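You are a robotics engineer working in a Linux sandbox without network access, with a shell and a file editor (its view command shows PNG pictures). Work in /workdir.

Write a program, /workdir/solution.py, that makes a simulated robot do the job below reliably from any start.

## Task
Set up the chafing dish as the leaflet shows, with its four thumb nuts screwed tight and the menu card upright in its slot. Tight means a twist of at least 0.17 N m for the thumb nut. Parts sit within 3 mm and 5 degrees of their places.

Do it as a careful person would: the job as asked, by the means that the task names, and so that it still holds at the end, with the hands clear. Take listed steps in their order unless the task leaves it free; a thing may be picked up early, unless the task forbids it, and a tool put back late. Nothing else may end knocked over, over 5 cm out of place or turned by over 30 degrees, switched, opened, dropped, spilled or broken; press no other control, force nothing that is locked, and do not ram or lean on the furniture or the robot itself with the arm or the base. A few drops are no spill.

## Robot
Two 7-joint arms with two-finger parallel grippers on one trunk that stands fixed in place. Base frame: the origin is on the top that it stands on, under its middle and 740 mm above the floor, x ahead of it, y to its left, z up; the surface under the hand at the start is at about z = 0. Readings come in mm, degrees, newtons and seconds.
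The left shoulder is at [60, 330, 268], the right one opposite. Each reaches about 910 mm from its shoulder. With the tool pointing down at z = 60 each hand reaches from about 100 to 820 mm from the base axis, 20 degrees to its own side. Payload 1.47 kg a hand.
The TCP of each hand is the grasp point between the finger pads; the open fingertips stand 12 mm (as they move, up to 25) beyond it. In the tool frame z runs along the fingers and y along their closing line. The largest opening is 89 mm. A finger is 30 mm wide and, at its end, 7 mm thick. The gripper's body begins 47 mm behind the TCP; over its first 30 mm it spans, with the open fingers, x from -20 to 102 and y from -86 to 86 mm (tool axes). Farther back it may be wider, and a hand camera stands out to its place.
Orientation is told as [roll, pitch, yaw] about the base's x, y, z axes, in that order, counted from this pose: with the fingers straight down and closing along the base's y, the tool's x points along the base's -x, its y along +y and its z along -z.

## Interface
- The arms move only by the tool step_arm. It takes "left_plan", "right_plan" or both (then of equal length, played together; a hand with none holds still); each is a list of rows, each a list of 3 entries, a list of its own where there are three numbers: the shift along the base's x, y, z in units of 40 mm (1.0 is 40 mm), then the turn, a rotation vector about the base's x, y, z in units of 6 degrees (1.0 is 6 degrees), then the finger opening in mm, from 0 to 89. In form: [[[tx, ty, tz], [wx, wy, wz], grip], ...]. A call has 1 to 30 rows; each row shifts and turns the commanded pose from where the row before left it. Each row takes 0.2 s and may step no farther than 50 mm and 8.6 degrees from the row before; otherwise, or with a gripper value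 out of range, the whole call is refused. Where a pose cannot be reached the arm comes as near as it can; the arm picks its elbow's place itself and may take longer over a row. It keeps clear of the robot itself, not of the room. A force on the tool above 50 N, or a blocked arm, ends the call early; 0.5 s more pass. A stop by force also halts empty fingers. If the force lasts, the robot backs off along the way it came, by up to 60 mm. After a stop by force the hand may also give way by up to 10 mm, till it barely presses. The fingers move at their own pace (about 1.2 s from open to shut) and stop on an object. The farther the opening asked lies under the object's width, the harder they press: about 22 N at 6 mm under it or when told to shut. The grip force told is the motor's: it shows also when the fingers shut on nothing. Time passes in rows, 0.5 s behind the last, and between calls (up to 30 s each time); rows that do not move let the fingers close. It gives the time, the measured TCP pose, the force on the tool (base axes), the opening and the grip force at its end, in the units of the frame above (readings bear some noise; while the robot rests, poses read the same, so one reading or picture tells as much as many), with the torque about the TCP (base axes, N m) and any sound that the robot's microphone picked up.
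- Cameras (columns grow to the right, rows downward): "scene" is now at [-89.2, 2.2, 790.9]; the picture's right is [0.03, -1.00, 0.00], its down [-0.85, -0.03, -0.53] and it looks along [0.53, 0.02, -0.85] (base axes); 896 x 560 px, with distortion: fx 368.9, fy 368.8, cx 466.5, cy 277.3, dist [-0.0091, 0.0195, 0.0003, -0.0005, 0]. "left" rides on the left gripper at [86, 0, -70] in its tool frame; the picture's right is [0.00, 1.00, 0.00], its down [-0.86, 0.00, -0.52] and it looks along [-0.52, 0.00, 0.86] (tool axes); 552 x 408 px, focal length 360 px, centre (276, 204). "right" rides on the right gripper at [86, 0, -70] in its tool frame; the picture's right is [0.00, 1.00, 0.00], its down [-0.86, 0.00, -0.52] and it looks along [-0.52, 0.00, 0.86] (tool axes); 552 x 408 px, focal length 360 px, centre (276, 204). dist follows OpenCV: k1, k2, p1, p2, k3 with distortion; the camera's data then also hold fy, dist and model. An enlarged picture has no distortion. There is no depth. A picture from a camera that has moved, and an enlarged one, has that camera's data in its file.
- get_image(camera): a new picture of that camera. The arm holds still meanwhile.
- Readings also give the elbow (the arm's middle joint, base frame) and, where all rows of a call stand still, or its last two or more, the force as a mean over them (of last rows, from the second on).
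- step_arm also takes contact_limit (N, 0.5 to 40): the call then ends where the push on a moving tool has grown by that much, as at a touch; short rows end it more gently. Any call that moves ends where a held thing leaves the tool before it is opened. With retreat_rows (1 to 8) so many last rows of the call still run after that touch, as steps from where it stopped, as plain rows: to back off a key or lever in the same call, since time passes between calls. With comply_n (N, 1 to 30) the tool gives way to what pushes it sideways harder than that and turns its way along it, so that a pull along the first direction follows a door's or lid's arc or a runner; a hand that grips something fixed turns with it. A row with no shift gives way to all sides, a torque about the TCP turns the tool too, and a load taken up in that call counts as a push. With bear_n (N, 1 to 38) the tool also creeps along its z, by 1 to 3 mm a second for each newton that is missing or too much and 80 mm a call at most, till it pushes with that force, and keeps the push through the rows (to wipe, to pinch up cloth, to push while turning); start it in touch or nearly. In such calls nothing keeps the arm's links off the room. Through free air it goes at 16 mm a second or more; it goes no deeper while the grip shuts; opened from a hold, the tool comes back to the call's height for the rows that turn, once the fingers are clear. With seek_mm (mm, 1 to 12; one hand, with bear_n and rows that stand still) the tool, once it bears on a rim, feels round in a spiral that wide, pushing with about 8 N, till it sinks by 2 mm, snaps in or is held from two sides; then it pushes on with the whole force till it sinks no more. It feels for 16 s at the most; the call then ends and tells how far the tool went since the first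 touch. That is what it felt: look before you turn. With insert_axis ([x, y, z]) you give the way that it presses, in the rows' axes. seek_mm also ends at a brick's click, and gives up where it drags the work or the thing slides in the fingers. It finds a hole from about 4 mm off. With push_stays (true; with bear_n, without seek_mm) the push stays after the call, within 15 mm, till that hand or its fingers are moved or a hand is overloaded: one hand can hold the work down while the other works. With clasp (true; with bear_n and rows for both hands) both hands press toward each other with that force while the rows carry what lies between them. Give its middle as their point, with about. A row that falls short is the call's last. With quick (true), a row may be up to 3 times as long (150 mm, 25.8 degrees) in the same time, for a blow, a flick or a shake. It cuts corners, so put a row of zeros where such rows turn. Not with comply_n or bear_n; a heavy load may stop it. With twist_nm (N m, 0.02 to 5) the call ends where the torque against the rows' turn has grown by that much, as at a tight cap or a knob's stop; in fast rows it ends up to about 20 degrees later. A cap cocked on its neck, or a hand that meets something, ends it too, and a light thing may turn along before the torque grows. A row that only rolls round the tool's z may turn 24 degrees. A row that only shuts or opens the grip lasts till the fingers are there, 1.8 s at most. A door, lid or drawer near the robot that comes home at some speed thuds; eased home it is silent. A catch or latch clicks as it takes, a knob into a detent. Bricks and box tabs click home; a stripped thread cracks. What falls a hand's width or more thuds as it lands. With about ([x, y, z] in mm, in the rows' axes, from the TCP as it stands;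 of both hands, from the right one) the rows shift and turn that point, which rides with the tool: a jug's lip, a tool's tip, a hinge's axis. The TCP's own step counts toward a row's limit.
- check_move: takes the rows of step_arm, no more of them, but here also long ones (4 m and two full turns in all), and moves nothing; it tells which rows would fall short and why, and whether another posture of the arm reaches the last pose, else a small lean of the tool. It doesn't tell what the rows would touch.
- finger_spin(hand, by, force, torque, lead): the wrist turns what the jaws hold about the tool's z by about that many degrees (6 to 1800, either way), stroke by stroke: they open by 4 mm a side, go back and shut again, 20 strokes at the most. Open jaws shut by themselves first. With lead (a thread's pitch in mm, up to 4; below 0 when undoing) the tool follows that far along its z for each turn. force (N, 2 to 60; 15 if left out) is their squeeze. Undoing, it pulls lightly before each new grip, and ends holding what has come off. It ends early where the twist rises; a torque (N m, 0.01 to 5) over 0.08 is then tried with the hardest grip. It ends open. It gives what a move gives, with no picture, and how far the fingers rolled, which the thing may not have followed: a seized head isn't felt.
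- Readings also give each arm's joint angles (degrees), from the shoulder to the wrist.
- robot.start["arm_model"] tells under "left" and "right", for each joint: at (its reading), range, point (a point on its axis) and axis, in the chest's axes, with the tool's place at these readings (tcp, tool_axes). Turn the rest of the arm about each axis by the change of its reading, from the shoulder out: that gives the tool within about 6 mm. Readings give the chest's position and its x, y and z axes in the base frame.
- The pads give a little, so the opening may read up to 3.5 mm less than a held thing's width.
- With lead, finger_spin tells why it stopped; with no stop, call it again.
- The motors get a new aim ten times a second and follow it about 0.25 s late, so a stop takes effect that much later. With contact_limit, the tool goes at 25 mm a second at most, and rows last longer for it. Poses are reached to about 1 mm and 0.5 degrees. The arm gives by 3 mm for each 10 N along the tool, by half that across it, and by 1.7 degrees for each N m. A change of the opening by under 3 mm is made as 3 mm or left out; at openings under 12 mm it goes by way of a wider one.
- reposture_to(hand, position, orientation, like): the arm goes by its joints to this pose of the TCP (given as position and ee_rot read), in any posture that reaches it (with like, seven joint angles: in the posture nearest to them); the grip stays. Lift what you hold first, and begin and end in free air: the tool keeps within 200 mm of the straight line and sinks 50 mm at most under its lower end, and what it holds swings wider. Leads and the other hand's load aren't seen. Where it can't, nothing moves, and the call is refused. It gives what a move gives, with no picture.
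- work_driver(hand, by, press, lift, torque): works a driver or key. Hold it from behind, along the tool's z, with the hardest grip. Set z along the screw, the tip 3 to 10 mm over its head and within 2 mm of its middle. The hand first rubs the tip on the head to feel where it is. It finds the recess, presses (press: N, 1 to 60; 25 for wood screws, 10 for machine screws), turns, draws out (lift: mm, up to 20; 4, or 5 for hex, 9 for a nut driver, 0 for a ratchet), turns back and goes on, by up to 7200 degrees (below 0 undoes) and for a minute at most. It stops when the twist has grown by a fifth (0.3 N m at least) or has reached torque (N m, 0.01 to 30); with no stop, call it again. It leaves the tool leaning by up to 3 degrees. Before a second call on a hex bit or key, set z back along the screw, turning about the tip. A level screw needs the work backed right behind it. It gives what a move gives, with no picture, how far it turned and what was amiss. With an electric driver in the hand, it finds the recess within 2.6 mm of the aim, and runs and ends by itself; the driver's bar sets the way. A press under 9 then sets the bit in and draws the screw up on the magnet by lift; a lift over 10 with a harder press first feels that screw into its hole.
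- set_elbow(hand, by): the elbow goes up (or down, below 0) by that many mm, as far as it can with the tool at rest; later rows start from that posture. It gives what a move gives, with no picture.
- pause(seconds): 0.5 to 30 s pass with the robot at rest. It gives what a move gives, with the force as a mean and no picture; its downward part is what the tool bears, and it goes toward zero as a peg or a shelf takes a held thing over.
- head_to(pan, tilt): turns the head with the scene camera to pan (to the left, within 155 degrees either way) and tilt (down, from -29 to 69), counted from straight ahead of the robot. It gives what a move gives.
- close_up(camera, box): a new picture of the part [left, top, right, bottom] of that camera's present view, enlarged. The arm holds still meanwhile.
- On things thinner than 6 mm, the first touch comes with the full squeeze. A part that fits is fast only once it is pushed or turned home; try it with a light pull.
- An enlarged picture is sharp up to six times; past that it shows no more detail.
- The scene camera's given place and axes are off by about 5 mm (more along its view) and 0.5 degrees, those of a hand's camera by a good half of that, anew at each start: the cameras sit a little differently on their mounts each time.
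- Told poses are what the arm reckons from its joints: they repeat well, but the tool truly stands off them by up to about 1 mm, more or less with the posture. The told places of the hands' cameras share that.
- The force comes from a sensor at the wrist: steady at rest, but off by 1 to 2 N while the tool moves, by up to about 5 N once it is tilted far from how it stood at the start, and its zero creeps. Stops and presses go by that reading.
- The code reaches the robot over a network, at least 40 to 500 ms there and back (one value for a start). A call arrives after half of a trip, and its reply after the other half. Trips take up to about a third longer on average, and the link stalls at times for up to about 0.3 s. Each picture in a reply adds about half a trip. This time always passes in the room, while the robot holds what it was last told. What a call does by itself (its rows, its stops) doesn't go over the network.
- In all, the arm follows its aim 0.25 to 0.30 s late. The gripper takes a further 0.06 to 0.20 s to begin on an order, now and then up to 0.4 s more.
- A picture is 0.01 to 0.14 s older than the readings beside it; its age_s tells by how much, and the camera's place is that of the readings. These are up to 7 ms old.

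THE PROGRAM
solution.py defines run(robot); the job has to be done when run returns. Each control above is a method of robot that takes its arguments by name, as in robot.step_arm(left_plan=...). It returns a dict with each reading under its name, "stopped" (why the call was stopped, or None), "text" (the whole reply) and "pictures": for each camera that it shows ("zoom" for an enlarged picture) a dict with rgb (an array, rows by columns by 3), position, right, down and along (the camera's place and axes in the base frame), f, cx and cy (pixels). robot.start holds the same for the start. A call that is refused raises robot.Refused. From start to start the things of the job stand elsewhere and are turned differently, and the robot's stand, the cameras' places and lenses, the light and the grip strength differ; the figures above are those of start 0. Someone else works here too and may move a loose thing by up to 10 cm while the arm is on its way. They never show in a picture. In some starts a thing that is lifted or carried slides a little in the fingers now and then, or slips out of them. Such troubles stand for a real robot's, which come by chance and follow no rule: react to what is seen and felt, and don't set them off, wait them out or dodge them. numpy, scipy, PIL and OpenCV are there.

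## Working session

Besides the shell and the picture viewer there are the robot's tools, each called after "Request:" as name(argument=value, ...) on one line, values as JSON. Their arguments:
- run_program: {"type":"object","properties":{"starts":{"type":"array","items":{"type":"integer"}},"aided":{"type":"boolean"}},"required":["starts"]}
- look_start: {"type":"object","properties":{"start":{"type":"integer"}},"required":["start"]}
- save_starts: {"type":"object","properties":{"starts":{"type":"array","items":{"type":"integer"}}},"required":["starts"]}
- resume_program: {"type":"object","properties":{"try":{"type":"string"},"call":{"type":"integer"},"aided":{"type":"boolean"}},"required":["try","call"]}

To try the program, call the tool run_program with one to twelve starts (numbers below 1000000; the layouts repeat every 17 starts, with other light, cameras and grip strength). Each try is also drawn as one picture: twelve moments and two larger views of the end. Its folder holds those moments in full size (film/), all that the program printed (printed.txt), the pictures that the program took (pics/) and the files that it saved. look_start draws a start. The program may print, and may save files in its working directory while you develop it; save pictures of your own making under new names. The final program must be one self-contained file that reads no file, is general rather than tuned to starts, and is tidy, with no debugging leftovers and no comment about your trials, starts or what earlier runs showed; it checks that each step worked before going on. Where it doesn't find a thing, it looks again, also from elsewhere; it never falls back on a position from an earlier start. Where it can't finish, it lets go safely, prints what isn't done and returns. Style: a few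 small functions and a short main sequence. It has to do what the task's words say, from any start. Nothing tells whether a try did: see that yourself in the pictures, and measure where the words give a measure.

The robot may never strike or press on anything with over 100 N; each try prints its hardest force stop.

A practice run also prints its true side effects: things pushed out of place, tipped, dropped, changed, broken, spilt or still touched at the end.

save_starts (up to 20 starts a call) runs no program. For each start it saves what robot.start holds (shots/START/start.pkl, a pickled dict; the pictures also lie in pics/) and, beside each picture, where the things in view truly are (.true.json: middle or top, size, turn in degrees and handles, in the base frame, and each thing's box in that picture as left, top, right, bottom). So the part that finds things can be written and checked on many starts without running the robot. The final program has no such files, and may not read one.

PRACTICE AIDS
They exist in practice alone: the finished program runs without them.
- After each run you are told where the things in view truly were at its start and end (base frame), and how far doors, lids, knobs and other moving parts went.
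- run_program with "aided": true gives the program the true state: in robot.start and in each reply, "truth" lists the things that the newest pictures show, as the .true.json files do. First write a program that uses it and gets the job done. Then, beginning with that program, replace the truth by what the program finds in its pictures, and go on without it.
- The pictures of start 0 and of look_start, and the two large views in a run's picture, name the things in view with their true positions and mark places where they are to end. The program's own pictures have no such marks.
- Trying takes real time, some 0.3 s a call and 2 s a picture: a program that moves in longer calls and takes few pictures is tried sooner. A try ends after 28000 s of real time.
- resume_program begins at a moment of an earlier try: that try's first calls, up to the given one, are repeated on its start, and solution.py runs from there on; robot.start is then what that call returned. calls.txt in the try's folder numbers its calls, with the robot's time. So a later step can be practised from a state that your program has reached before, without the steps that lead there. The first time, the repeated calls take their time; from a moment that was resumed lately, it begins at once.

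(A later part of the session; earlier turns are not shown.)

Request:
run_program(starts=[0])

```text
start 0: the program ran to its end; ended at 46 s after 41 calls; force stops 0; side effects: none; picture: runs/004_start0/film.png
truly, at the start (base frame, mm): burner tray middle [525.0, -119.0, 17.0], turned 138.0 degrees; square leg middle [771.0, -76.0, 66.0], turned 144.0 degrees; square leg middle [731.0, -46.0, 66.0], turned 144.0 degrees; square leg middle [690.0, -17.0, 66.0], turned 144.0 degrees; square leg middle [650.0, 12.0, 66.0], turned 144.0 degrees; fuel can middle [405.0, 251.0, 21.0], turned 129.0 degrees; fuel can middle [367.0, 343.0, 21.0], turned 127.0 degrees; pan frame middle [891.0, -307.0, 6.0], turned 139.0 degrees; water pan middle [684.0, -392.0, 35.0], turned 133.0 degrees; food dish middle [288.0, 21.0, 32.0], turned -149.0 degrees; dish lid middle [384.0, 120.0, 16.0], turned -129.0 degrees; food dish middle [148.0, 149.0, 32.0], turned -139.0 degrees; dish lid middle [268.0, 235.0, 16.0], turned -139.0 degrees; menu card middle [573.0, 68.0, 33.0], turned 144.0 degrees; thumb nut middle [526.0, 179.0, 10.0], turned 131.0 degrees; thumb nut middle [485.0, 224.0, 10.0], turned 153.0 degrees
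truly, at the end (base frame, mm): burner tray middle [525.0, -119.0, 17.0], turned 138.0 degrees; square leg middle [771.0, -76.0, 66.0], turned 144.0 degrees; square leg middle [731.0, -46.0, 66.0], turned 144.0 degrees; square leg middle [690.0, -17.0, 66.0], turned 144.0 degrees; square leg middle [650.0, 12.0, 66.0], turned 144.0 degrees; fuel can middle [405.0, 251.0, 21.0], turned 129.0 degrees; fuel can middle [367.0, 343.0, 21.0], turned 127.0 degrees; pan frame middle [891.0, -307.0, 6.0], turned 139.0 degrees; water pan middle [684.0, -392.0, 35.0], turned 133.0 degrees; food dish middle [288.0, 21.0, 32.0], turned -149.0 degrees; dish lid middle [384.0, 120.0, 16.0], turned -129.0 degrees; food dish middle [148.0, 149.0, 32.0], turned -139.0 degrees; dish lid middle [268.0, 235.0, 16.0], turned -139.0 degrees; menu card middle [573.0, 68.0, 33.0], turned 144.0 degrees; thumb nut middle [526.0, 179.0, 10.0], turned 131.0 degrees; thumb nut middle [485.0, 224.0, 10.0], turned 153.0 degrees
left [365, 350, 330] [0, 0, 0] -> [364.4, 350.2, 329.4] [-0.1, 0.0, 0.1] [34.5, -39.4, -26.6, 130.2, -16.5, 86.3, -165.5] None
right [500, -150, 330] [0, 0, 0] -> [499.9, -149.6, 330.6] [0.0, 0.1, 0.0] [69.3, -1.0, -46.5, 100.9, -0.7, 79.9, -157.1] None
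right [540, -170, 300] [0, -30, -135] -> [539.1, -169.7, 298.9] [-0.1, -30.2, -135.1] [52.8, 43.4, -54.7, 57.9, 15.0, 116.9, -41.0] None
right [525, -119, 250] [0, 0, -132] -> [524.8, -118.7, 250.1] [0.2, -0.1, -131.7] [83.6, 15.0, -65.2, 104.5, 14.3, 69.6, -34.2] None
right [525, -119, 220] [0, 0, -42] -> [525.4, -119.6, 220.1] [-0.2, 0.2, -42.2] [69.5, 12.3, -48.9, 107.9, 10.4, 64.6, -121.0] None
right [560, -90, 200] [0, 0, -42] -> [560.6, -90.1, 200.3] [0.1, -0.1, -42.3] [65.7, 24.0, -47.3, 98.7, 19.1, 65.6, -124.9] None
right [684, -392, 220] [0, 0, -47] -> [683.8, -391.4, 220.6] [-0.1, 0.2, -46.8] [24.6, 40.6, -47.3, 72.5, 29.2, 79.1, -154.2] None
right [640, -350, 160] [0, -20, -47] -> [640.2, -350.2, 159.4] [0.1, -20.0, -47.0] [56.3, 30.6, -60.2, 112.0, 17.8, 39.1, -142.5] None
right [780, -300, 220] [0, 0, -41] -> [762.2, -303.9, 213.7] [-0.5, -2.6, -41.3] [9.3, 65.1, -34.9, 21.6, 29.5, 95.0, -141.9] stopped in row 5 (right hand): the arm was blocked (upper arm on something outside); the commanded pose is now the measured one
right [740, -250, 130] [0, -20, -41] -> [739.6, -249.9, 129.3] [0.2, -19.8, -41.2] [42.6, 48.2, -44.8, 82.5, 21.8, 47.9, -139.4] None
right [600, -350, 330] [0, 0, -41] -> [600.8, -348.7, 330.2] [-0.1, -0.1, -40.6] [39.4, 18.2, -50.7, 84.1, 13.9, 84.2, -150.7] None
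left [480, 200, 200] [0, 0, -36] -> [480.3, 199.9, 199.9] [0.0, 0.1, -36.2] [104.1, -27.4, -78.8, 124.4, -30.0, 64.8, -175.6] None
left [470, 200, 70] [0, -25, -36] -> [469.5, 199.8, 69.8] [-0.1, -25.1, -35.8] [108.3, -28.3, -106.2, 148.1, -75.7, 11.4, -147.1] None
left [400, 120, 200] [0, 0, -90] -> [407.4, 129.7, 184.8] [1.1, -2.9, -83.1] [147.8, -115.6, -48.8, 129.4, -88.2, 134.4, -175.3] None
left [620, 140, 200] [0, 0, -126] -> [407.1, 129.9, 184.5] [1.1, -2.8, -82.9] [147.8, -115.5, -48.9, 129.5, -88.2, 134.4, -175.1] None
left [700, 120, 90] [0, -30, -126] -> [407.1, 129.9, 184.5] [1.1, -2.8, -82.9] [147.8, -115.5, -48.9, 129.5, -88.2, 134.4, -175.1] None
```

```bash
cd /workdir; ls runs/004_start0/pics | grep png | tr '\n' ' '; cat > grid.py <<'E'
import sys,cv2,numpy as np,pickle
def load(f):
    return pickle.load(open(f,'rb'))['rgb'][:,:,::-1] if f.endswith('.pkl') else cv2.imread(f)
out,n=sys.argv[1],int(sys.argv[2]); g=[load(f) for f in sys.argv[3:]]
h,w=g[0].shape[:2]
g=[cv2.putText(cv2.resize(np.ascontiguousarray(a),(w,h)),f.split('/')[-1][:-4],(4,16),0,.55,(0,0,255),1) for a,f in zip(g,sys.argv[3:])]
while len(g)%n: g.append(np.zeros_like(g[0]))
cv2.imwrite(out,np.vstack([np.hstack(g[i:i+n]) for i in range(0,len(g),n)]))
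E
R=runs/004_start0; python3 grid.py v/a.png 2 $(ls $R/pics/*zoom.png | head -4); python3 -c "
import cv2; a=cv2.imread('v/a.png'); cv2.imwrite('v/a.png',a[::-1,::-1])"; python3 grid.py v/b.png 3 $R/{tray0,tray1,slot,legs0,pan0,pan1,frame0,frame1,frame2}.pkl; python3 grid.py v/c.png 2 $R/{nuts0,can0,nuts1,card0}.pkl
```

```text
000_left.png 000_right.png 000_scene.png 005_right.png 006_zoom.png 007_zoom.png 008_zoom.png 009_zoom.png 011_zoom.png 014_zoom.png 016_zoom.png 017_zoom.png 020_zoom.png 022_zoom.png 025_zoom.png 027_zoom.png 028_zoom.png 032_zoom.png 033_zoom.png 035_zoom.png 036_zoom.png 039_zoom.png 040_zoom.png 044_zoom.png 045_zoom.png 046_zoom.png 047_zoom.png 048_zoom.png 
```

View /workdir/v/a.png

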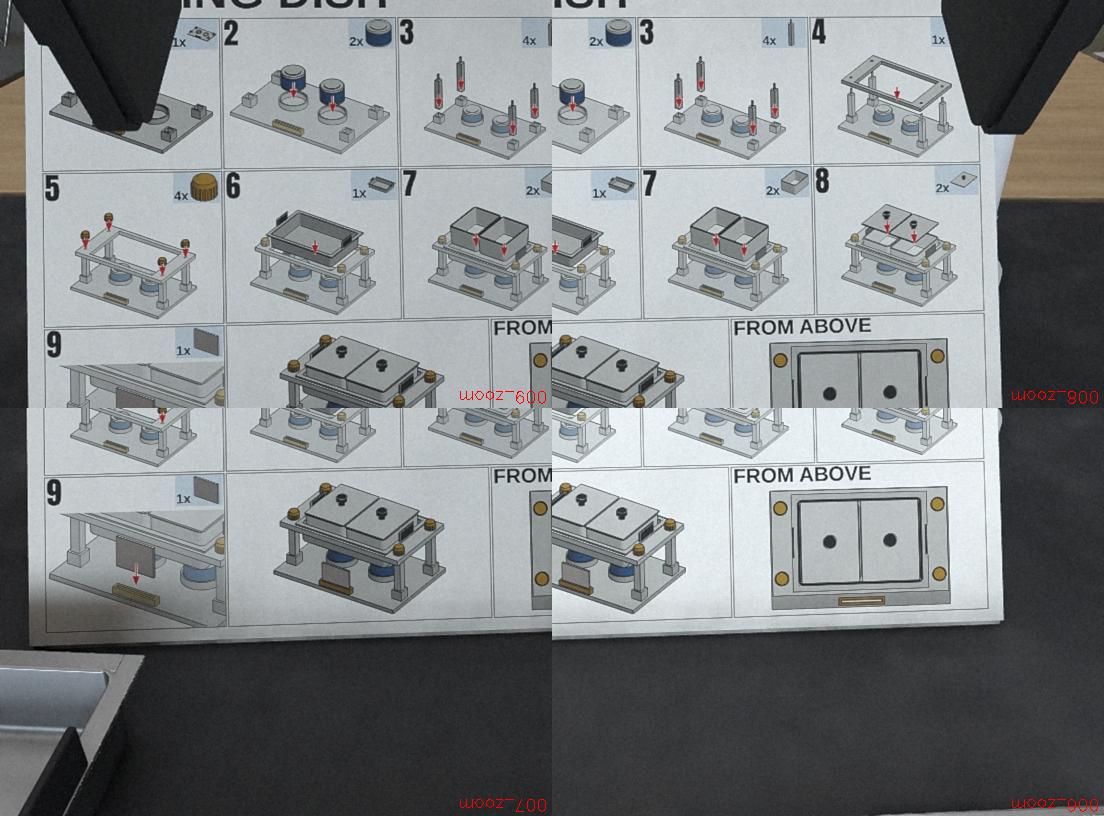

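View /workdir/v/b.png

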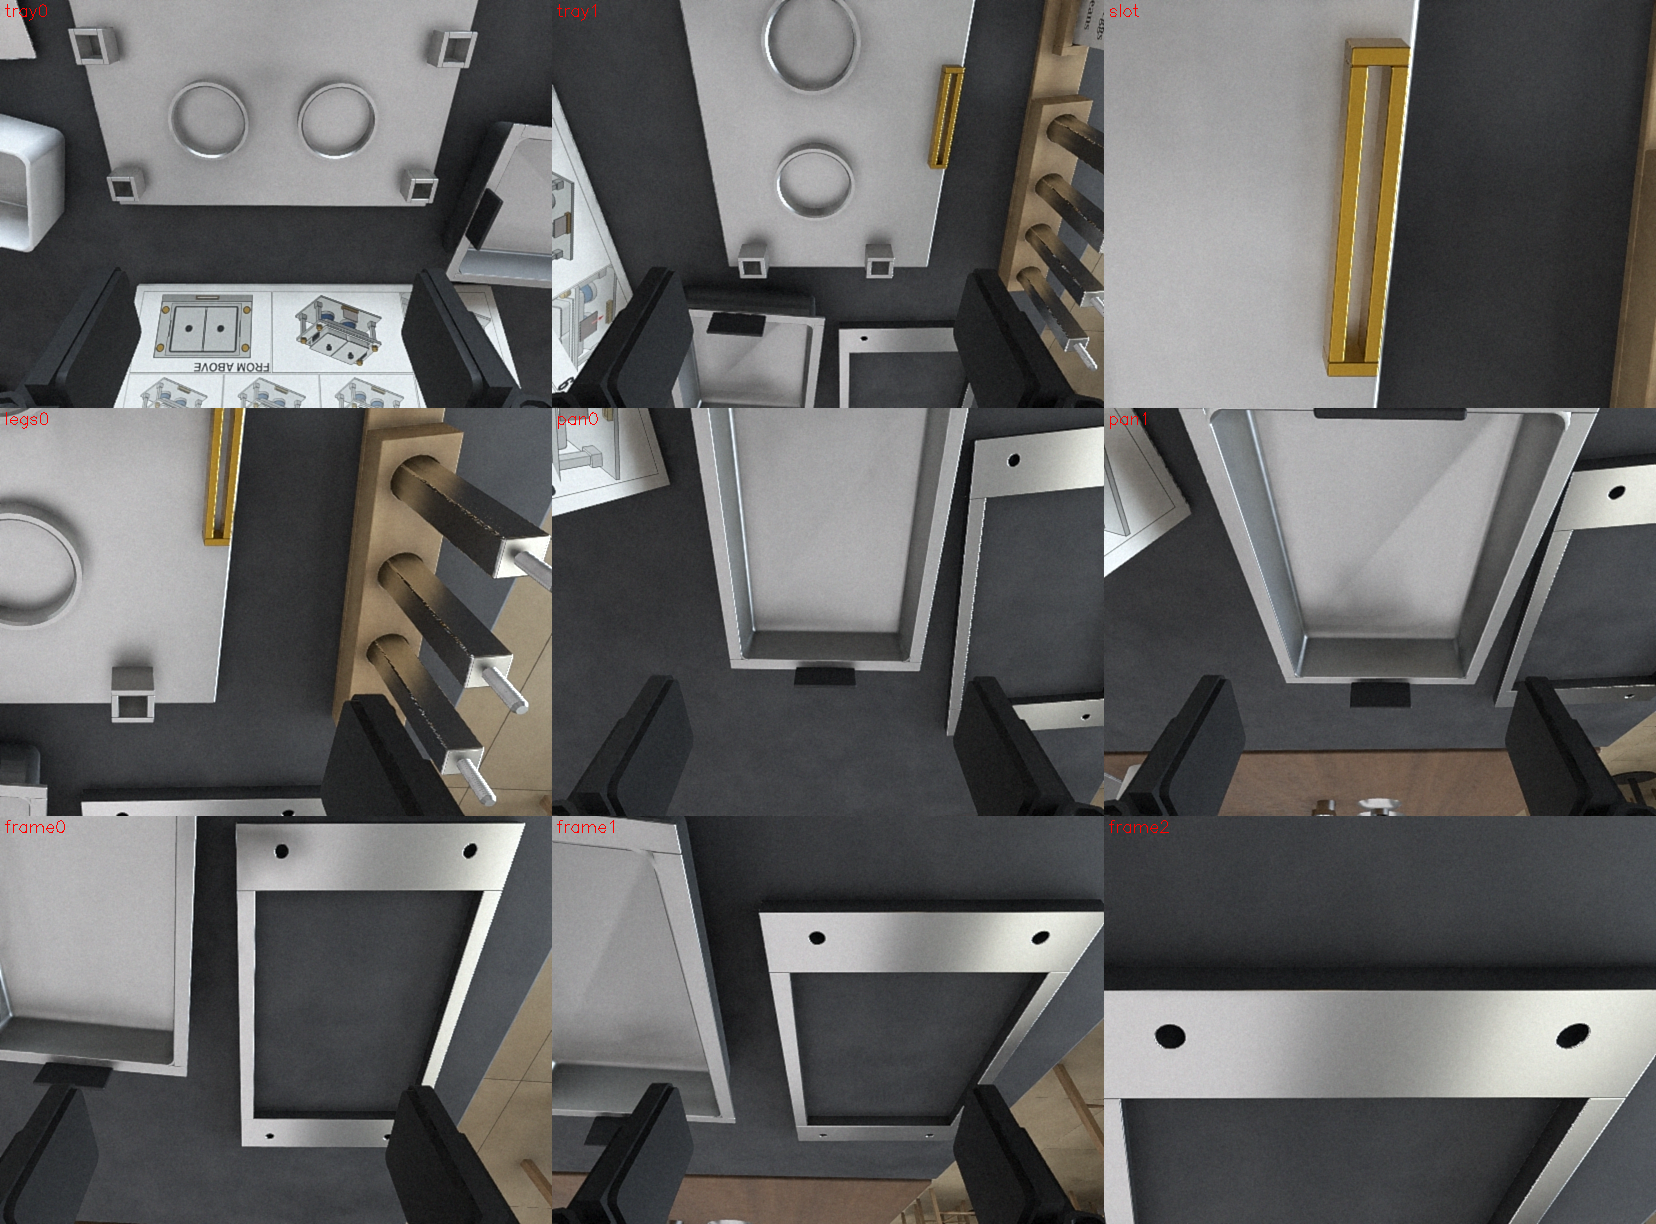

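View /workdir/v/c.png

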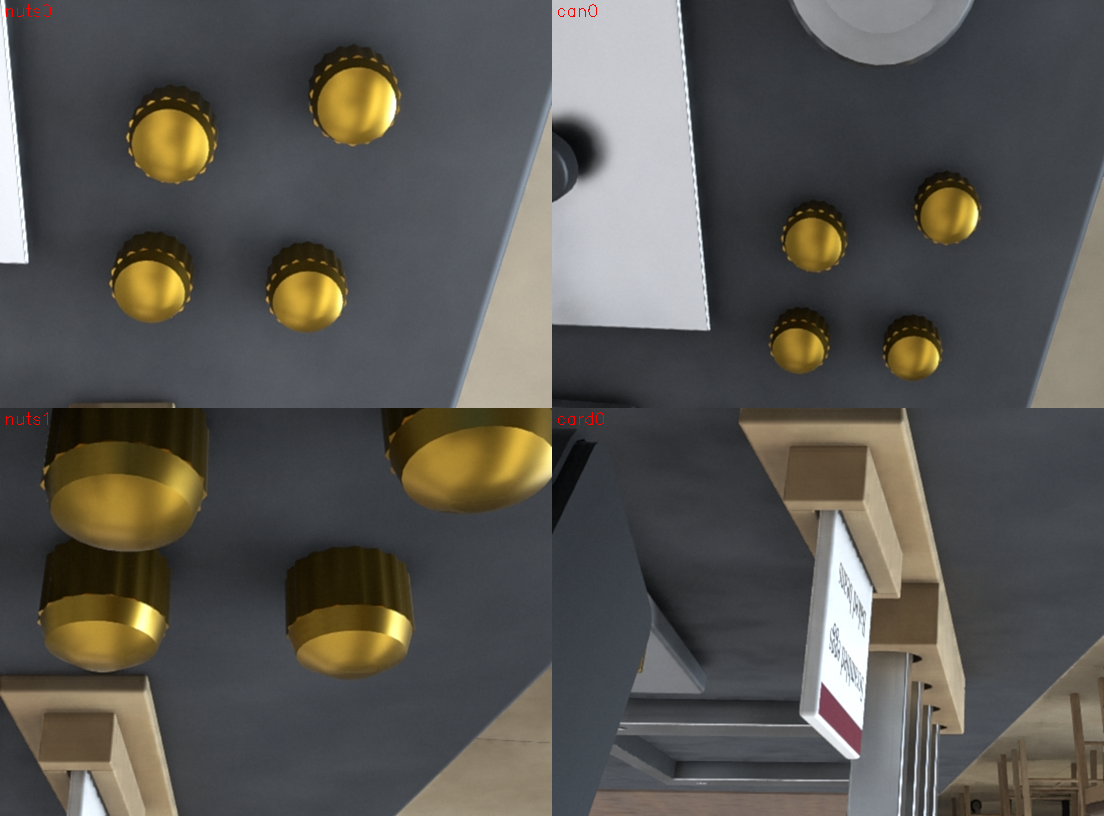

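```bash
cd /workdir; cat > solution.py <<'E'
import pickle
def run(robot):
    for i in range(3):
        r=robot.pause(seconds=1.5)
        r=robot.get_image(camera='scene')
    r=robot.close_up(camera='scene',box=[300,100,700,420])
E
```

```text
(no output)
```

Request:
run_program(starts=[2,14,15,19,31,32])

```text
start 2: the program ran to its end; ended at 8 s after 7 calls; force stops 0; side effects: none; picture: runs/005_start2/film.png
truly, at the start (base frame, mm): burner tray middle [522.0, -91.0, 17.0], turned 134.0 degrees; square leg middle [757.0, -60.0, 66.0], turned 140.0 degrees; square leg middle [718.0, -28.0, 66.0], turned 141.0 degrees; square leg middle [707.0, 5.0, 62.0], turned 141.0 degrees; square leg middle [657.0, 22.0, 63.0], turned 141.0 degrees; fuel can middle [434.0, 264.0, 21.0], turned 153.0 degrees; fuel can middle [378.0, 324.0, 21.0], turned 136.0 degrees; pan frame middle [909.0, -268.0, 6.0], turned 134.0 degrees; water pan middle [695.0, -391.0, 35.0], turned 143.0 degrees; food dish middle [282.0, 28.0, 32.0], turned -136.0 degrees; dish lid middle [371.0, 109.0, 16.0], turned -140.0 degrees; food dish middle [146.0, 154.0, 32.0], turned -145.0 degrees; dish lid middle [263.0, 255.0, 16.0], turned -125.0 degrees; menu card middle [568.0, 99.0, 32.0], turned 141.0 degrees; thumb nut middle [527.0, 177.0, 10.0], turned 139.0 degrees; thumb nut middle [487.0, 220.0, 10.0], turned 125.0 degrees
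truly, at the end (base frame, mm): burner tray middle [522.0, -91.0, 17.0], turned 134.0 degrees; square leg middle [757.0, -60.0, 66.0], turned 140.0 degrees; square leg middle [718.0, -28.0, 66.0], turned 141.0 degrees; square leg middle [707.0, 5.0, 62.0], turned 141.0 degrees; square leg middle [657.0, 22.0, 63.0], turned 141.0 degrees; fuel can middle [434.0, 264.0, 21.0], turned 153.0 degrees; fuel can middle [378.0, 324.0, 21.0], turned 136.0 degrees; pan frame middle [909.0, -268.0, 6.0], turned 134.0 degrees; water pan middle [695.0, -391.0, 35.0], turned 143.0 degrees; food dish middle [282.0, 28.0, 32.0], turned -136.0 degrees; dish lid middle [371.0, 109.0, 16.0], turned -140.0 degrees; food dish middle [146.0, 154.0, 32.0], turned -145.0 degrees; dish lid middle [263.0, 255.0, 16.0], turned -125.0 degrees; menu card middle [568.0, 99.0, 32.0], turned 141.0 degrees; thumb nut middle [527.0, 177.0, 10.0], turned 139.0 degrees; thumb nut middle [487.0, 220.0, 10.0], turned 125.0 degrees

start 14: the program ran to its end; ended at 9 s after 7 calls; force stops 0; side effects: none; picture: runs/005_start14/film.png
truly, at the start (base frame, mm): burner tray middle [537.0, -117.0, 17.0], turned 131.0 degrees; square leg middle [742.0, -69.0, 66.0], turned 128.0 degrees; square leg middle [711.0, -30.0, 66.0], turned 128.0 degrees; square leg middle [680.0, 10.0, 66.0], turned 128.0 degrees; square leg middle [650.0, 49.0, 66.0], turned 128.0 degrees; fuel can middle [422.0, 282.0, 21.0], turned 137.0 degrees; fuel can middle [344.0, 365.0, 21.0], turned 129.0 degrees; pan frame middle [900.0, -285.0, 6.0], turned 135.0 degrees; water pan middle [709.0, -410.0, 35.0], turned 142.0 degrees; food dish middle [317.0, 17.0, 32.0], turned -137.0 degrees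; dish lid middle [385.0, 97.0, 16.0], turned -135.0 degrees; food dish middle [177.0, 133.0, 32.0], turned -130.0 degrees; dish lid middle [282.0, 240.0, 16.0], turned -126.0 degrees; menu card middle [591.0, 124.0, 33.0], turned 128.0 degrees; thumb nut middle [523.0, 189.0, 10.0], turned 137.0 degrees; thumb nut middle [505.0, 233.0, 10.0], turned 131.0 degrees
truly, at the end (base frame, mm): burner tray middle [537.0, -117.0, 17.0], turned 131.0 degrees; square leg middle [742.0, -69.0, 66.0], turned 128.0 degrees; square leg middle [711.0, -30.0, 66.0], turned 128.0 degrees; square leg middle [680.0, 10.0, 66.0], turned 128.0 degrees; square leg middle [650.0, 49.0, 66.0], turned 128.0 degrees; fuel can middle [422.0, 282.0, 21.0], turned 137.0 degrees; fuel can middle [344.0, 365.0, 21.0], turned 129.0 degrees; pan frame middle [900.0, -285.0, 6.0], turned 135.0 degrees; water pan middle [709.0, -410.0, 35.0], turned 142.0 degrees; food dish middle [317.0, 17.0, 32.0], turned -137.0 degrees; dish lid middle [385.0, 97.0, 16.0], turned -135.0 degrees; food dish middle [177.0, 133.0, 32.0], turned -130.0 degrees; dish lid middle [282.0, 240.0, 16.0], turned -126.0 degrees; menu card middle [591.0, 124.0, 33.0], turned 128.0 degrees; thumb nut middle [523.0, 189.0, 10.0], turned 137.0 degrees; thumb nut middle [505.0, 233.0, 10.0], turned 131.0 degrees

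start 15: the program ran to its end; ended at 7 s after 7 calls; force stops 0; side effects: none; picture: runs/005_start15/film.png
truly, at the start (base frame, mm): burner tray middle [545.0, -101.0, 17.0], turned 133.0 degrees; square leg middle [782.0, -59.0, 66.0], turned 144.0 degrees; square leg middle [742.0, -30.0, 66.0], turned 144.0 degrees; square leg middle [701.0, -1.0, 66.0], turned 144.0 degrees; fuel can middle [427.0, 259.0, 21.0], turned 123.0 degrees; fuel can middle [362.0, 341.0, 21.0], turned 120.0 degrees; pan frame middle [872.0, -249.0, 6.0], turned 136.0 degrees; water pan middle [717.0, -405.0, 35.0], turned 127.0 degrees; food dish middle [294.0, 28.0, 32.0], turned -140.0 degrees; dish lid middle [386.0, 123.0, 16.0], turned -143.0 degrees; food dish middle [131.0, 147.0, 32.0], turned -111.0 degrees; dish lid middle [251.0, 241.0, 16.0], turned -143.0 degrees; menu card middle [585.0, 86.0, 32.0], turned 144.0 degrees; thumb nut middle [558.0, 186.0, 10.0], turned 126.0 degrees; thumb nut middle [498.0, 200.0, 10.0], turned 141.0 degrees; thumb nut middle [507.0, 134.0, 10.0], turned 103.0 degrees
truly, at the end (base frame, mm): burner tray middle [545.0, -101.0, 17.0], turned 133.0 degrees; square leg middle [782.0, -59.0, 66.0], turned 144.0 degrees; square leg middle [742.0, -30.0, 66.0], turned 144.0 degrees; square leg middle [701.0, -1.0, 66.0], turned 144.0 degrees; fuel can middle [427.0, 259.0, 21.0], turned 123.0 degrees; fuel can middle [362.0, 341.0, 21.0], turned 120.0 degrees; pan frame middle [872.0, -249.0, 6.0], turned 136.0 degrees; water pan middle [717.0, -405.0, 35.0], turned 127.0 degrees; food dish middle [294.0, 28.0, 32.0], turned -140.0 degrees; dish lid middle [386.0, 123.0, 16.0], turned -143.0 degrees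; food dish middle [131.0, 147.0, 32.0], turned -111.0 degrees; dish lid middle [251.0, 241.0, 16.0], turned -143.0 degrees; menu card middle [585.0, 86.0, 32.0], turned 144.0 degrees; thumb nut middle [558.0, 186.0, 10.0], turned 126.0 degrees; thumb nut middle [498.0, 200.0, 10.0], turned 141.0 degrees; thumb nut middle [507.0, 134.0, 10.0], turned 103.0 degrees

start 19: the program ran to its end; ended at 8 s after 7 calls; force stops 0; side effects: none; picture: runs/005_start19/film.png
truly, at the start (base frame, mm): burner tray middle [522.0, -91.0, 17.0], turned 134.0 degrees; square leg middle [757.0, -60.0, 66.0], turned 140.0 degrees; square leg middle [718.0, -28.0, 66.0], turned 141.0 degrees; square leg middle [707.0, 5.0, 62.0], turned 141.0 degrees; square leg middle [657.0, 22.0, 63.0], turned 141.0 degrees; fuel can middle [434.0, 264.0, 21.0], turned 153.0 degrees; fuel can middle [378.0, 324.0, 21.0], turned 136.0 degrees; pan frame middle [909.0, -268.0, 6.0], turned 134.0 degrees; water pan middle [695.0, -391.0, 35.0], turned 143.0 degrees; food dish middle [282.0, 28.0, 32.0], turned -136.0 degrees; dish lid middle [371.0, 109.0, 16.0], turned -140.0 degrees; food dish middle [146.0, 154.0, 32.0], turned -145.0 degrees; dish lid middle [263.0, 255.0, 16.0], turned -125.0 degrees; menu card middle [568.0, 99.0, 32.0], turned 141.0 degrees; thumb nut middle [527.0, 177.0, 10.0], turned 139.0 degrees; thumb nut middle [487.0, 220.0, 10.0], turned 125.0 degrees
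truly, at the end (base frame, mm): burner tray middle [522.0, -91.0, 17.0], turned 134.0 degrees; square leg middle [757.0, -60.0, 66.0], turned 140.0 degrees; square leg middle [718.0, -28.0, 66.0], turned 141.0 degrees; square leg middle [707.0, 5.0, 62.0], turned 141.0 degrees; square leg middle [657.0, 22.0, 63.0], turned 141.0 degrees; fuel can middle [434.0, 264.0, 21.0], turned 153.0 degrees; fuel can middle [378.0, 324.0, 21.0], turned 136.0 degrees; pan frame middle [909.0, -268.0, 6.0], turned 134.0 degrees; water pan middle [695.0, -391.0, 35.0], turned 143.0 degrees; food dish middle [282.0, 28.0, 32.0], turned -136.0 degrees; dish lid middle [371.0, 109.0, 16.0], turned -140.0 degrees; food dish middle [146.0, 154.0, 32.0], turned -145.0 degrees; dish lid middle [263.0, 255.0, 16.0], turned -125.0 degrees; menu card middle [568.0, 99.0, 32.0], turned 141.0 degrees; thumb nut middle [527.0, 177.0, 10.0], turned 139.0 degrees; thumb nut middle [487.0, 220.0, 10.0], turned 125.0 degrees

start 31: the program ran to its end; ended at 8 s after 7 calls; force stops 0; side effects: none; picture: runs/005_start31/film.png
truly, at the start (base frame, mm): burner tray middle [537.0, -117.0, 17.0], turned 131.0 degrees; square leg middle [742.0, -69.0, 66.0], turned 128.0 degrees; square leg middle [711.0, -30.0, 66.0], turned 128.0 degrees; square leg middle [680.0, 10.0, 66.0], turned 128.0 degrees; square leg middle [650.0, 49.0, 66.0], turned 128.0 degrees; fuel can middle [422.0, 282.0, 21.0], turned 137.0 degrees; fuel can middle [344.0, 365.0, 21.0], turned 129.0 degrees; pan frame middle [900.0, -285.0, 6.0], turned 135.0 degrees; water pan middle [709.0, -410.0, 35.0], turned 142.0 degrees; food dish middle [317.0, 17.0, 32.0], turned -137.0 degrees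; dish lid middle [385.0, 97.0, 16.0], turned -135.0 degrees; food dish middle [177.0, 133.0, 32.0], turned -130.0 degrees; dish lid middle [282.0, 240.0, 16.0], turned -126.0 degrees; menu card middle [591.0, 124.0, 33.0], turned 128.0 degrees; thumb nut middle [523.0, 189.0, 10.0], turned 137.0 degrees; thumb nut middle [505.0, 233.0, 10.0], turned 131.0 degrees
truly, at the end (base frame, mm): burner tray middle [537.0, -117.0, 17.0], turned 131.0 degrees; square leg middle [742.0, -69.0, 66.0], turned 128.0 degrees; square leg middle [711.0, -30.0, 66.0], turned 128.0 degrees; square leg middle [680.0, 10.0, 66.0], turned 128.0 degrees; square leg middle [650.0, 49.0, 66.0], turned 128.0 degrees; fuel can middle [422.0, 282.0, 21.0], turned 137.0 degrees; fuel can middle [344.0, 365.0, 21.0], turned 129.0 degrees; pan frame middle [900.0, -285.0, 6.0], turned 135.0 degrees; water pan middle [709.0, -410.0, 35.0], turned 142.0 degrees; food dish middle [317.0, 17.0, 32.0], turned -137.0 degrees; dish lid middle [385.0, 97.0, 16.0], turned -135.0 degrees; food dish middle [177.0, 133.0, 32.0], turned -130.0 degrees; dish lid middle [282.0, 240.0, 16.0], turned -126.0 degrees; menu card middle [591.0, 124.0, 33.0], turned 128.0 degrees; thumb nut middle [523.0, 189.0, 10.0], turned 137.0 degrees; thumb nut middle [505.0, 233.0, 10.0], turned 131.0 degrees

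start 32: the program ran to its end; ended at 9 s after 7 calls; force stops 0; side effects: none; picture: runs/005_start32/film.png
truly, at the start (base frame, mm): burner tray middle [545.0, -101.0, 17.0], turned 133.0 degrees; square leg middle [782.0, -59.0, 66.0], turned 144.0 degrees; square leg middle [742.0, -30.0, 66.0], turned 144.0 degrees; square leg middle [701.0, -1.0, 66.0], turned 144.0 degrees; fuel can middle [427.0, 259.0, 21.0], turned 123.0 degrees; fuel can middle [362.0, 341.0, 21.0], turned 120.0 degrees; pan frame middle [872.0, -249.0, 6.0], turned 136.0 degrees; water pan middle [717.0, -405.0, 35.0], turned 127.0 degrees; food dish middle [294.0, 28.0, 32.0], turned -140.0 degrees; dish lid middle [386.0, 123.0, 16.0], turned -143.0 degrees; food dish middle [131.0, 147.0, 32.0], turned -111.0 degrees; dish lid middle [251.0, 241.0, 16.0], turned -143.0 degrees; menu card middle [585.0, 86.0, 32.0], turned 144.0 degrees; thumb nut middle [558.0, 186.0, 10.0], turned 126.0 degrees; thumb nut middle [498.0, 200.0, 10.0], turned 141.0 degrees; thumb nut middle [507.0, 134.0, 10.0], turned 103.0 degrees
truly, at the end (base frame, mm): burner tray middle [545.0, -101.0, 17.0], turned 133.0 degrees; square leg middle [782.0, -59.0, 66.0], turned 144.0 degrees; square leg middle [742.0, -30.0, 66.0], turned 144.0 degrees; square leg middle [701.0, -1.0, 66.0], turned 144.0 degrees; fuel can middle [427.0, 259.0, 21.0], turned 123.0 degrees; fuel can middle [362.0, 341.0, 21.0], turned 120.0 degrees; pan frame middle [872.0, -249.0, 6.0], turned 136.0 degrees; water pan middle [717.0, -405.0, 35.0], turned 127.0 degrees; food dish middle [294.0, 28.0, 32.0], turned -140.0 degrees; dish lid middle [386.0, 123.0, 16.0], turned -143.0 degrees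; food dish middle [131.0, 147.0, 32.0], turned -111.0 degrees; dish lid middle [251.0, 241.0, 16.0], turned -143.0 degrees; menu card middle [585.0, 86.0, 32.0], turned 144.0 degrees; thumb nut middle [558.0, 186.0, 10.0], turned 126.0 degrees; thumb nut middle [498.0, 200.0, 10.0], turned 141.0 degrees; thumb nut middle [507.0, 134.0, 10.0], turned 103.0 degrees
```

```bash
cd /workdir; python3 grid.py v/a.png 2 runs/005_start{2,14,15}/pics/*zoom.png runs/005_start15/film/11*; python3 - <<'E'
import json
for i in (2,14,15):
    for t in json.load(open(f'/workdir/shots/{i}/pics/000_scene.true.json'))['things']:
        if t['tilt']: print(i,t)
E
```

```text
2 {'name': 'square leg', 'centre': [707.0, 5.0, 62.0], 'size': [16.0, 16.0, 121.0], 'yaw': 141.0, 'tilt': 33, 'foot_top_z': [5.0, 118.0], 'box': [484, 158, 492, 198]}
2 {'name': 'square leg', 'centre': [657.0, 22.0, 63.0], 'size': [16.0, 16.0, 121.0], 'yaw': 141.0, 'tilt': 25, 'foot_top_z': [5.0, 121.0], 'box': [473, 171, 490, 207]}
2 {'name': 'menu card', 'centre': [568.0, 99.0, 32.0], 'size': [70.0, 4.0, 55.0], 'yaw': 141.0, 'tilt': 9, 'foot_top_z': [5.0, 60.0], 'box': [442, 205, 462, 231]}
15 {'name': 'menu card', 'centre': [585.0, 86.0, 32.0], 'size': [70.0, 4.0, 55.0], 'yaw': 144.0, 'tilt': 9, 'foot_top_z': [5.0, 60.0], 'box': [400, 184, 409, 205]}
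```

View /workdir/v/a.png

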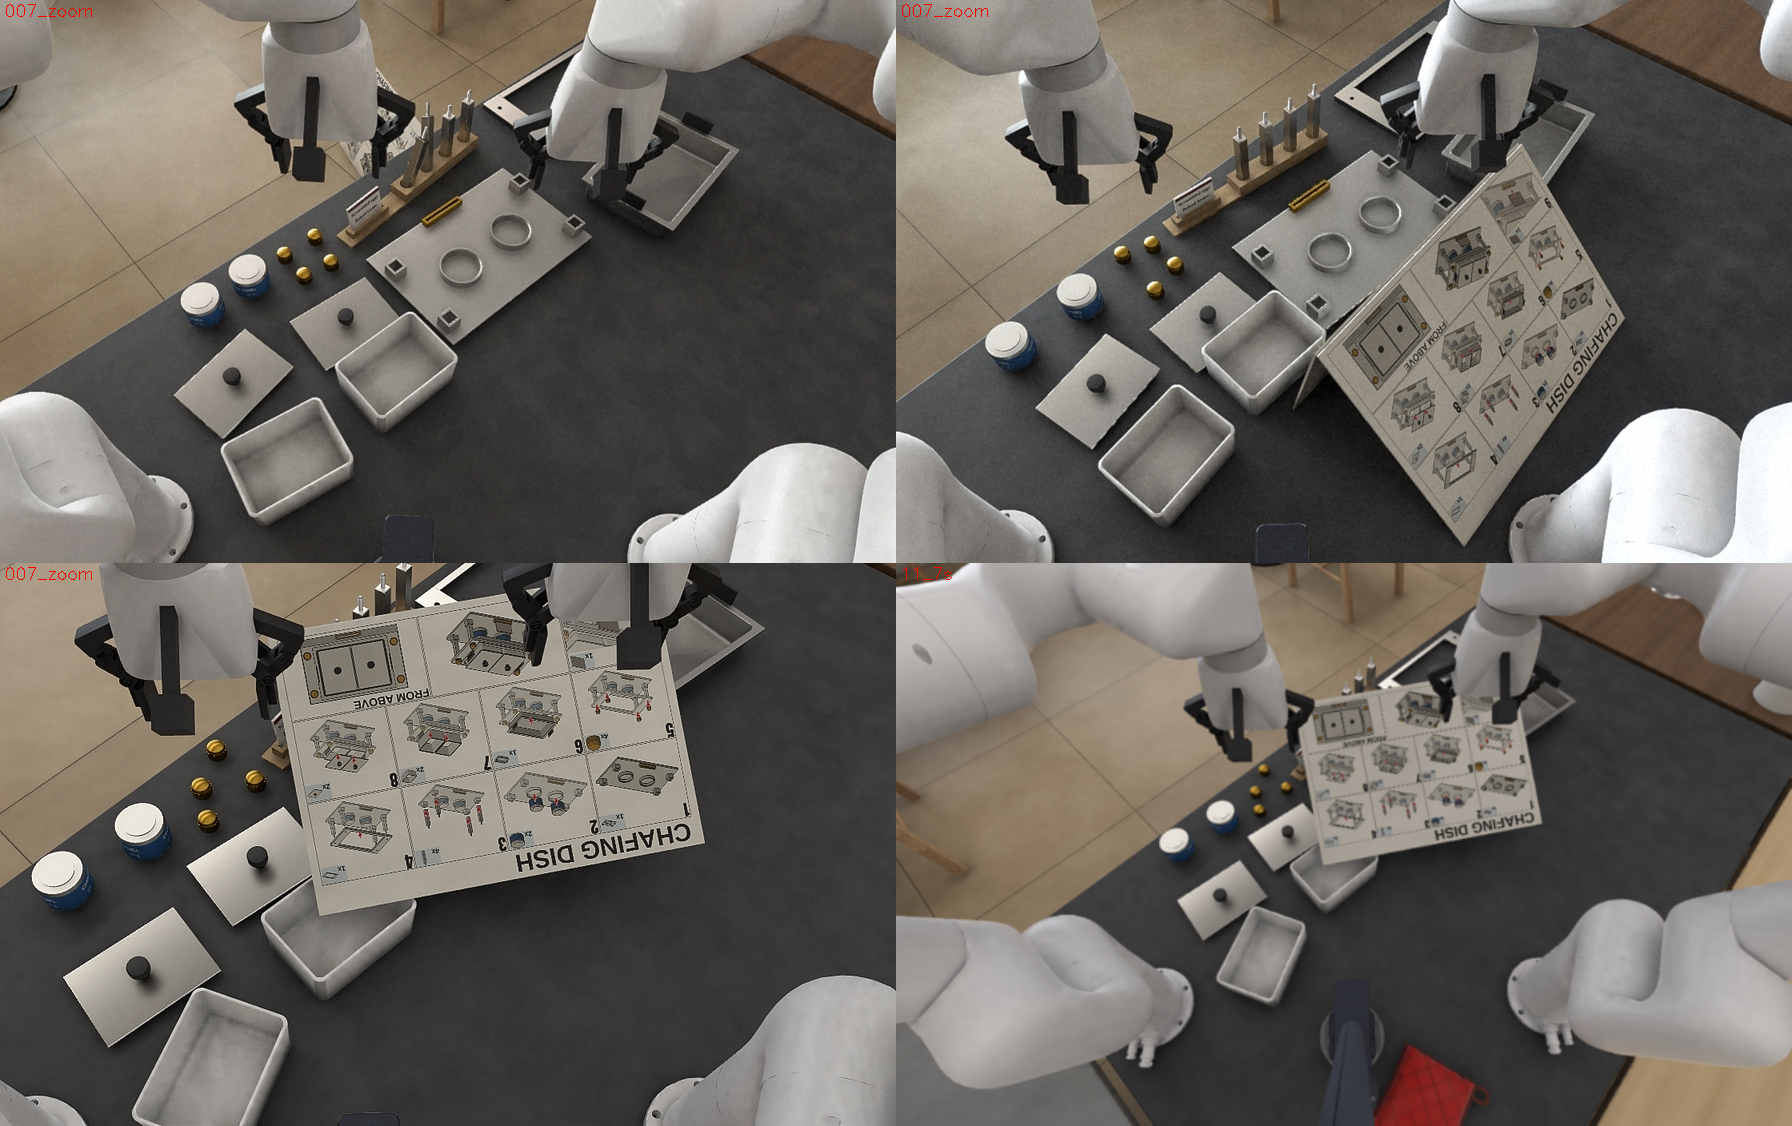

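```bash
cd /workdir; cat > dv.py <<'E'
import numpy as np, cv2, pickle, json
def loadpic(f):
    if f.endswith('.pkl'): return pickle.load(open(f,'rb'))
    d=json.load(open(f[:-4]+'.json')); d={k:(np.array(v) if isinstance(v,list) else v) for k,v in d.items()}
    d['rgb']=cv2.imread(f)[:,:,::-1].copy(); return d
def proj(p,P):
    d=np.asarray(P,float)-p['position']; x,y,z=d@p['right'],d@p['down'],d@p['along']; x=x/z;y=y/z
    if 'dist' in p:
        k1,k2,p1,p2,k3=p['dist']; r=x*x+y*y; s=1+k1*r+k2*r*r+k3*r**3
        x,y=x*s+2*p1*x*y+p2*(r+2*x*x),y*s+p1*(r+2*y*y)+2*p2*x*y
    return np.stack([p['cx']+p['f']*x,p['cy']+p.get('fy',p['f'])*y],-1)
def ray(p,u,v):
    if 'dist' in p:
        K=np.array([[p['f'],0,p['cx']],[0,p['fy'],p['cy']],[0,0,1]]); x,y=cv2.undistortPoints(np.array([[[u,v]]],float),K,p['dist'])[0,0]
    else: x,y=(u-p['cx'])/p['f'],(v-p['cy'])/p['f']
    d=x*p['right']+y*p['down']+p['along']; return d/np.linalg.norm(d)
def hit(p,u,v,z):
    d=ray(p,u,v); return p['position']+d*(z-p['position'][2])/d[2]
def tri(obs):
    A=np.zeros((3,3));b=np.zeros(3)
    for p,u,v in obs:
        d=ray(p,u,v);M=np.eye(3)-np.outer(d,d);A+=M;b+=M@p['position']
    return np.linalg.solve(A,b)
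def rect(p,c,yaw,z,ex,ey,s,grid=10):
    a=np.radians(yaw); xs=np.arange(-ex*s,ex*s+1)/s; ys=-np.arange(-ey*s,ey*s+1)/s
    X,Y=np.meshgrid(xs,ys); P=np.stack([c[0]+X*np.cos(a)-Y*np.sin(a),c[1]+X*np.sin(a)+Y*np.cos(a),0*X+z],-1)
    uv=(proj(p,P)-.5).astype('f'); im=cv2.remap(p['rgb'],uv[...,0],uv[...,1],cv2.INTER_CUBIC)[:,:,::-1].copy()
    if grid:
      for x in range(-(ex//grid)*grid,ex+1,grid):
        for y in range(-(ey//grid)*grid,ey+1,grid):
            cv2.circle(im,(int((x+ex)*s),int((ey-y)*s)),2 if x%50==0 and y%50==0 else 0,(0,0,255),-1)
    return im
E
python3 - <<'E'
import sys; sys.path.insert(0,'/workdir')
from dv import *
R='/workdir/runs/004_start0/'
t0,t1=loadpic(R+'tray0.pkl'),loadpic(R+'tray1.pkl')
# socket corners
for z in (34,):
    for uv in [(69,31),(99,31),(76,64),(104,64),(445,34),(476,34),(438,67),(469,67),(107,176),(133,176),(113,202),(137,202),(413,177),(437,177),(408,202),(433,202)]: print(uv,hit(t0,*uv,z).round(1))
s=loadpic('/workdir/shots/0/pics/000_scene.png'); z=loadpic('/workdir/runs/003_start0/pics/013_zoom.png')
for uv in [(535,404),(665,503),(816,291)]: print('easel base',hit(z,*uv,0).round(0))
E
python3 - <<'E'
import sys; sys.path.insert(0,'/workdir')
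from dv import *
import pickle
m=pickle.load(open('/workdir/shots/0/start.pkl','rb'))['arm_model']
from scipy.spatial.transform import Rotation as Rot
for h in m:
    a=m[h]; P=np.array(a['point']);A=np.array(a['axis']);T=np.array(a['tcp']);X=np.array(a['tool_axes'])
    for i in range(7):
        R=Rot.from_rotvec(-A[i]*np.radians(a['at'][i])).as_matrix()
        T=(T-P[i])@R.T+P[i]; X=X@R.T
        A[i+1:]=A[i+1:]@R.T; P[i+1:]=(P[i+1:]-P[i])@R.T+P[i]
    print(h);print(P.round(1));print(A.round(3));print(T.round(1));print(X.round(3))
E
```

```text
(69, 31) [454.1  24.4  34. ]
(99, 31) [470.2  10.   34. ]
(76, 64) [438.1   8.5  34. ]
(104, 64) [453.8  -5.5  34. ]
(445, 34) [ 655.3 -157.8   34. ]
(476, 34) [ 672.1 -172.7   34. ]
(438, 67) [ 640.4 -174.9   34. ]
(469, 67) [ 657.9 -190.5   34. ]
(107, 176) [376.  -61.9  34. ]
(133, 176) [393.2 -77.3  34. ]
(113, 202) [357.5 -81.3  34. ]
(137, 202) [374.  -96.1  34. ]
(413, 177) [ 578.  -243.9   34. ]
(437, 177) [ 593.9 -258.1   34. ]
(408, 202) [ 561.1 -263.5   34. ]
(433, 202) [ 578.4 -279.    34. ]
easel base [ 267. -181.    0.]
easel base [ 141. -327.    0.]
easel base [ 460. -609.    0.]
left
[[ 60.  330.    0. ]
 [ 60.  330.    0. ]
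 [ 60.  330.  293. ]
 [112.6 330.  293. ]
 [ 35.1 330.  635.5]
 [ 35.1 330.  635.5]
 [-41.  330.  732.5]]
[[ 0.  0. -1.]
 [-0.  1.  0.]
 [-0.  0. -1.]
 [-0.  1.  0.]
 [-0.  0. -1.]
 [-0.  1.  0.]
 [-0.  0. -1.]]
[-40.9 330.1 882.3]
[[-1. -0.  0.]
 [ 0. -1. -0.]
 [ 0. -0.  1.]]
right
[[  60.  -330.     0. ]
 [  60.  -330.     0. ]
 [  60.1 -330.   293. ]
 [ 112.6 -330.   293. ]
 [  35.  -329.9  635.4]
 [  35.  -329.9  635.4]
 [ -41.  -329.9  732.5]]
[[ 0.  0.  1.]
 [-0.  1.  0.]
 [ 0. -0.  1.]
 [-0.  1. -0.]
 [ 0.  0.  1.]
 [-0.  1. -0.]
 [ 0.  0.  1.]]
[ -41.  -329.9  882.3]
[[-1. -0.  0.]
 [ 0. -1.  0.]
 [ 0.  0.  1.]]
```

```bash
cd /workdir; cat > kin.py <<'E'
import numpy as np
from scipy.spatial.transform import Rotation as Rot
P0=np.array([[0,0,0],[0,0,0],[0,0,293],[52.5,0,293],[-25,0,635.5],[-25,0,635.5],[-101,0,732.5],[-101,0,882.4]])
def fk(hand,q):
    s=-1 if hand=='left' else 1
    R=np.eye(3); p=np.array([60,-330*s,268.]); pts=[];ax=[]
    for i in range(7):
        a=np.array([0,0,s]) if i%2==0 else np.array([0,1,0])
        pts.append(p); ax.append(R@a)
        R=R@Rot.from_rotvec(a*np.radians(q[i])).as_matrix()
        p=p+R@(P0[i+1]-P0[i])
    return np.array(pts+[p]),np.array(ax),R@np.diag([-1,-1,1])
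E
python3 - <<'E'
import sys; sys.path.insert(0,'/workdir')
from dv import *; from kin import *
s=loadpic('/workdir/shots/0/pics/000_scene.png'); z=loadpic('/workdir/runs/003_start0/pics/013_zoom.png')
A=hit(z,535,404,3);B=hit(z,665,503,0);C=hit(z,816,291,0)
n=(C-B)/np.linalg.norm(C-B); d=ray(z,731,393); T=z['position']+d*((A-z['position'])@n)/(d@n); print(A,B,C,T,np.linalg.norm(T-A))
d=ray(s,762,183); T2=s['position']+d*((C-s['position'])@n)/(d@n); print(T2)
pts,ax,R=fk('right',[9.3, 65.1, -34.9, 21.6, 29.5, 95.0, -141.9]); print(pts.round(0),R.round(2))
E=np.linspace(T,T2,200); U=np.linspace(pts[0],pts[2],100); D=np.linalg.norm(E[:,None]-U[None],axis=2); i,j=np.unravel_index(D.argmin(),D.shape); print(D.min(),E[i],U[j],j)
# min-norm prediction
L=[([500,-150,330],[0,0,0],[69.3,-1.0,-46.5,100.9,-0.7,79.9,-157.1]),([540,-170,300],[0,-30,-135],[52.8,43.4,-54.7,57.9,15.0,116.9,-41.0]),([525,-119,250],[0,0,-132],[83.6,15.0,-65.2,104.5,14.3,69.6,-34.2]),([525,-119,220],[0,0,-42],[69.5,12.3,-48.9,107.9,10.4,64.6,-121.0]),([560,-90,200],[0,0,-42],[65.7,24.0,-47.3,98.7,19.1,65.6,-124.9]),([684,-392,220],[0,0,-47],[24.6,40.6,-47.3,72.5,29.2,79.1,-154.2]),([640,-350,160],[0,-20,-47],[56.3,30.6,-60.2,112.0,17.8,39.1,-142.5])]
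q=np.array([65.9,-23.4,-40.3,131.3,-16.1,67.8,-145.7])
for p,e,qq in L:
    pts,ax,R=fk('right',q); p0=pts[-1]; R0=Rot.from_matrix(R); w=(Rot.from_matrix(Rot.from_euler('xyz',e,degrees=True).as_matrix()@np.diag([-1,1,-1]))*R0.inv()).as_rotvec()
    for t in np.linspace(0,1,60):
      for k in range(2):
        pts,ax,R=fk('right',q); J=np.vstack([np.cross(ax,pts[-1]-pts[:7]).T,ax.T*300])
        er=np.r_[p0+t*(p-p0)-pts[-1],300*(Rot.from_rotvec(w*t)*R0*Rot.from_matrix(R).inv()).as_rotvec()]
        q=q+np.degrees(np.linalg.pinv(J)@er)
    print(q.round(1),qq,fk('right',qq)[0][-1].round(1)); q=np.array(qq)
E
```

```text
[ 265.66562498 -179.84649169    3.        ] [ 141.09726342 -326.72694768    0.        ] [ 459.52694203 -608.88032696    0.        ] [ 163.95888342 -294.62961111  263.96362168] 302.6903328907252
[ 486.27727001 -578.69072453  257.72377161]
[[  60. -330.  268.]
 [  60. -330.  268.]
 [ 322. -287.  391.]
 [ 345. -314.  352.]
 [ 679. -290.  458.]
 [ 679. -290.  458.]
 [ 758. -298.  364.]
 [ 762. -304.  214.]] [[-0.75  0.66  0.03]
 [ 0.66  0.75 -0.04]
 [-0.05 -0.01 -1.  ]]
52.496686245254175 [ 163.95888342 -294.62961111  263.96362168] [ 147.42354006 -315.68384629  309.12116444] 33
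[  70.    -1.1  -47.2  101.    -0.8   79.7 -157.1] [69.3, -1.0, -46.5, 100.9, -0.7, 79.9, -157.1] [ 499.6 -149.1  330.1]
[ 53.1  43.7 -55.6  57.7  15.5 116.8 -41.4] [52.8, 43.4, -54.7, 57.9, 15.0, 116.9, -41.0] [ 538.6 -169.5  298.8]
[ 81.8  14.2 -63.1 104.5  13.5  69.5 -33.4] [83.6, 15.0, -65.2, 104.5, 14.3, 69.6, -34.2] [ 524.7 -118.   250.1]
[  71.8   12.5  -51.2  108.2   10.8   64.3 -121.5] [69.5, 12.3, -48.9, 107.9, 10.4, 64.6, -121.0] [ 525.3 -120.   219.9]
[  64.2   23.4  -45.4   98.8   18.1   65.4 -124.5] [65.7, 24.0, -47.3, 98.7, 19.1, 65.6, -124.9] [560.4 -89.6 200.5]
[  24.5   40.4  -46.9   72.8   28.9   78.6 -153.9] [24.6, 40.6, -47.3, 72.5, 29.2, 79.1, -154.2] [ 683.7 -391.   220.6]
[  56.6   30.7  -60.4  111.9   17.7   39.4 -142.3] [56.3, 30.6, -60.2, 112.0, 17.8, 39.1, -142.5] [ 640.2 -351.1  159.4]
```

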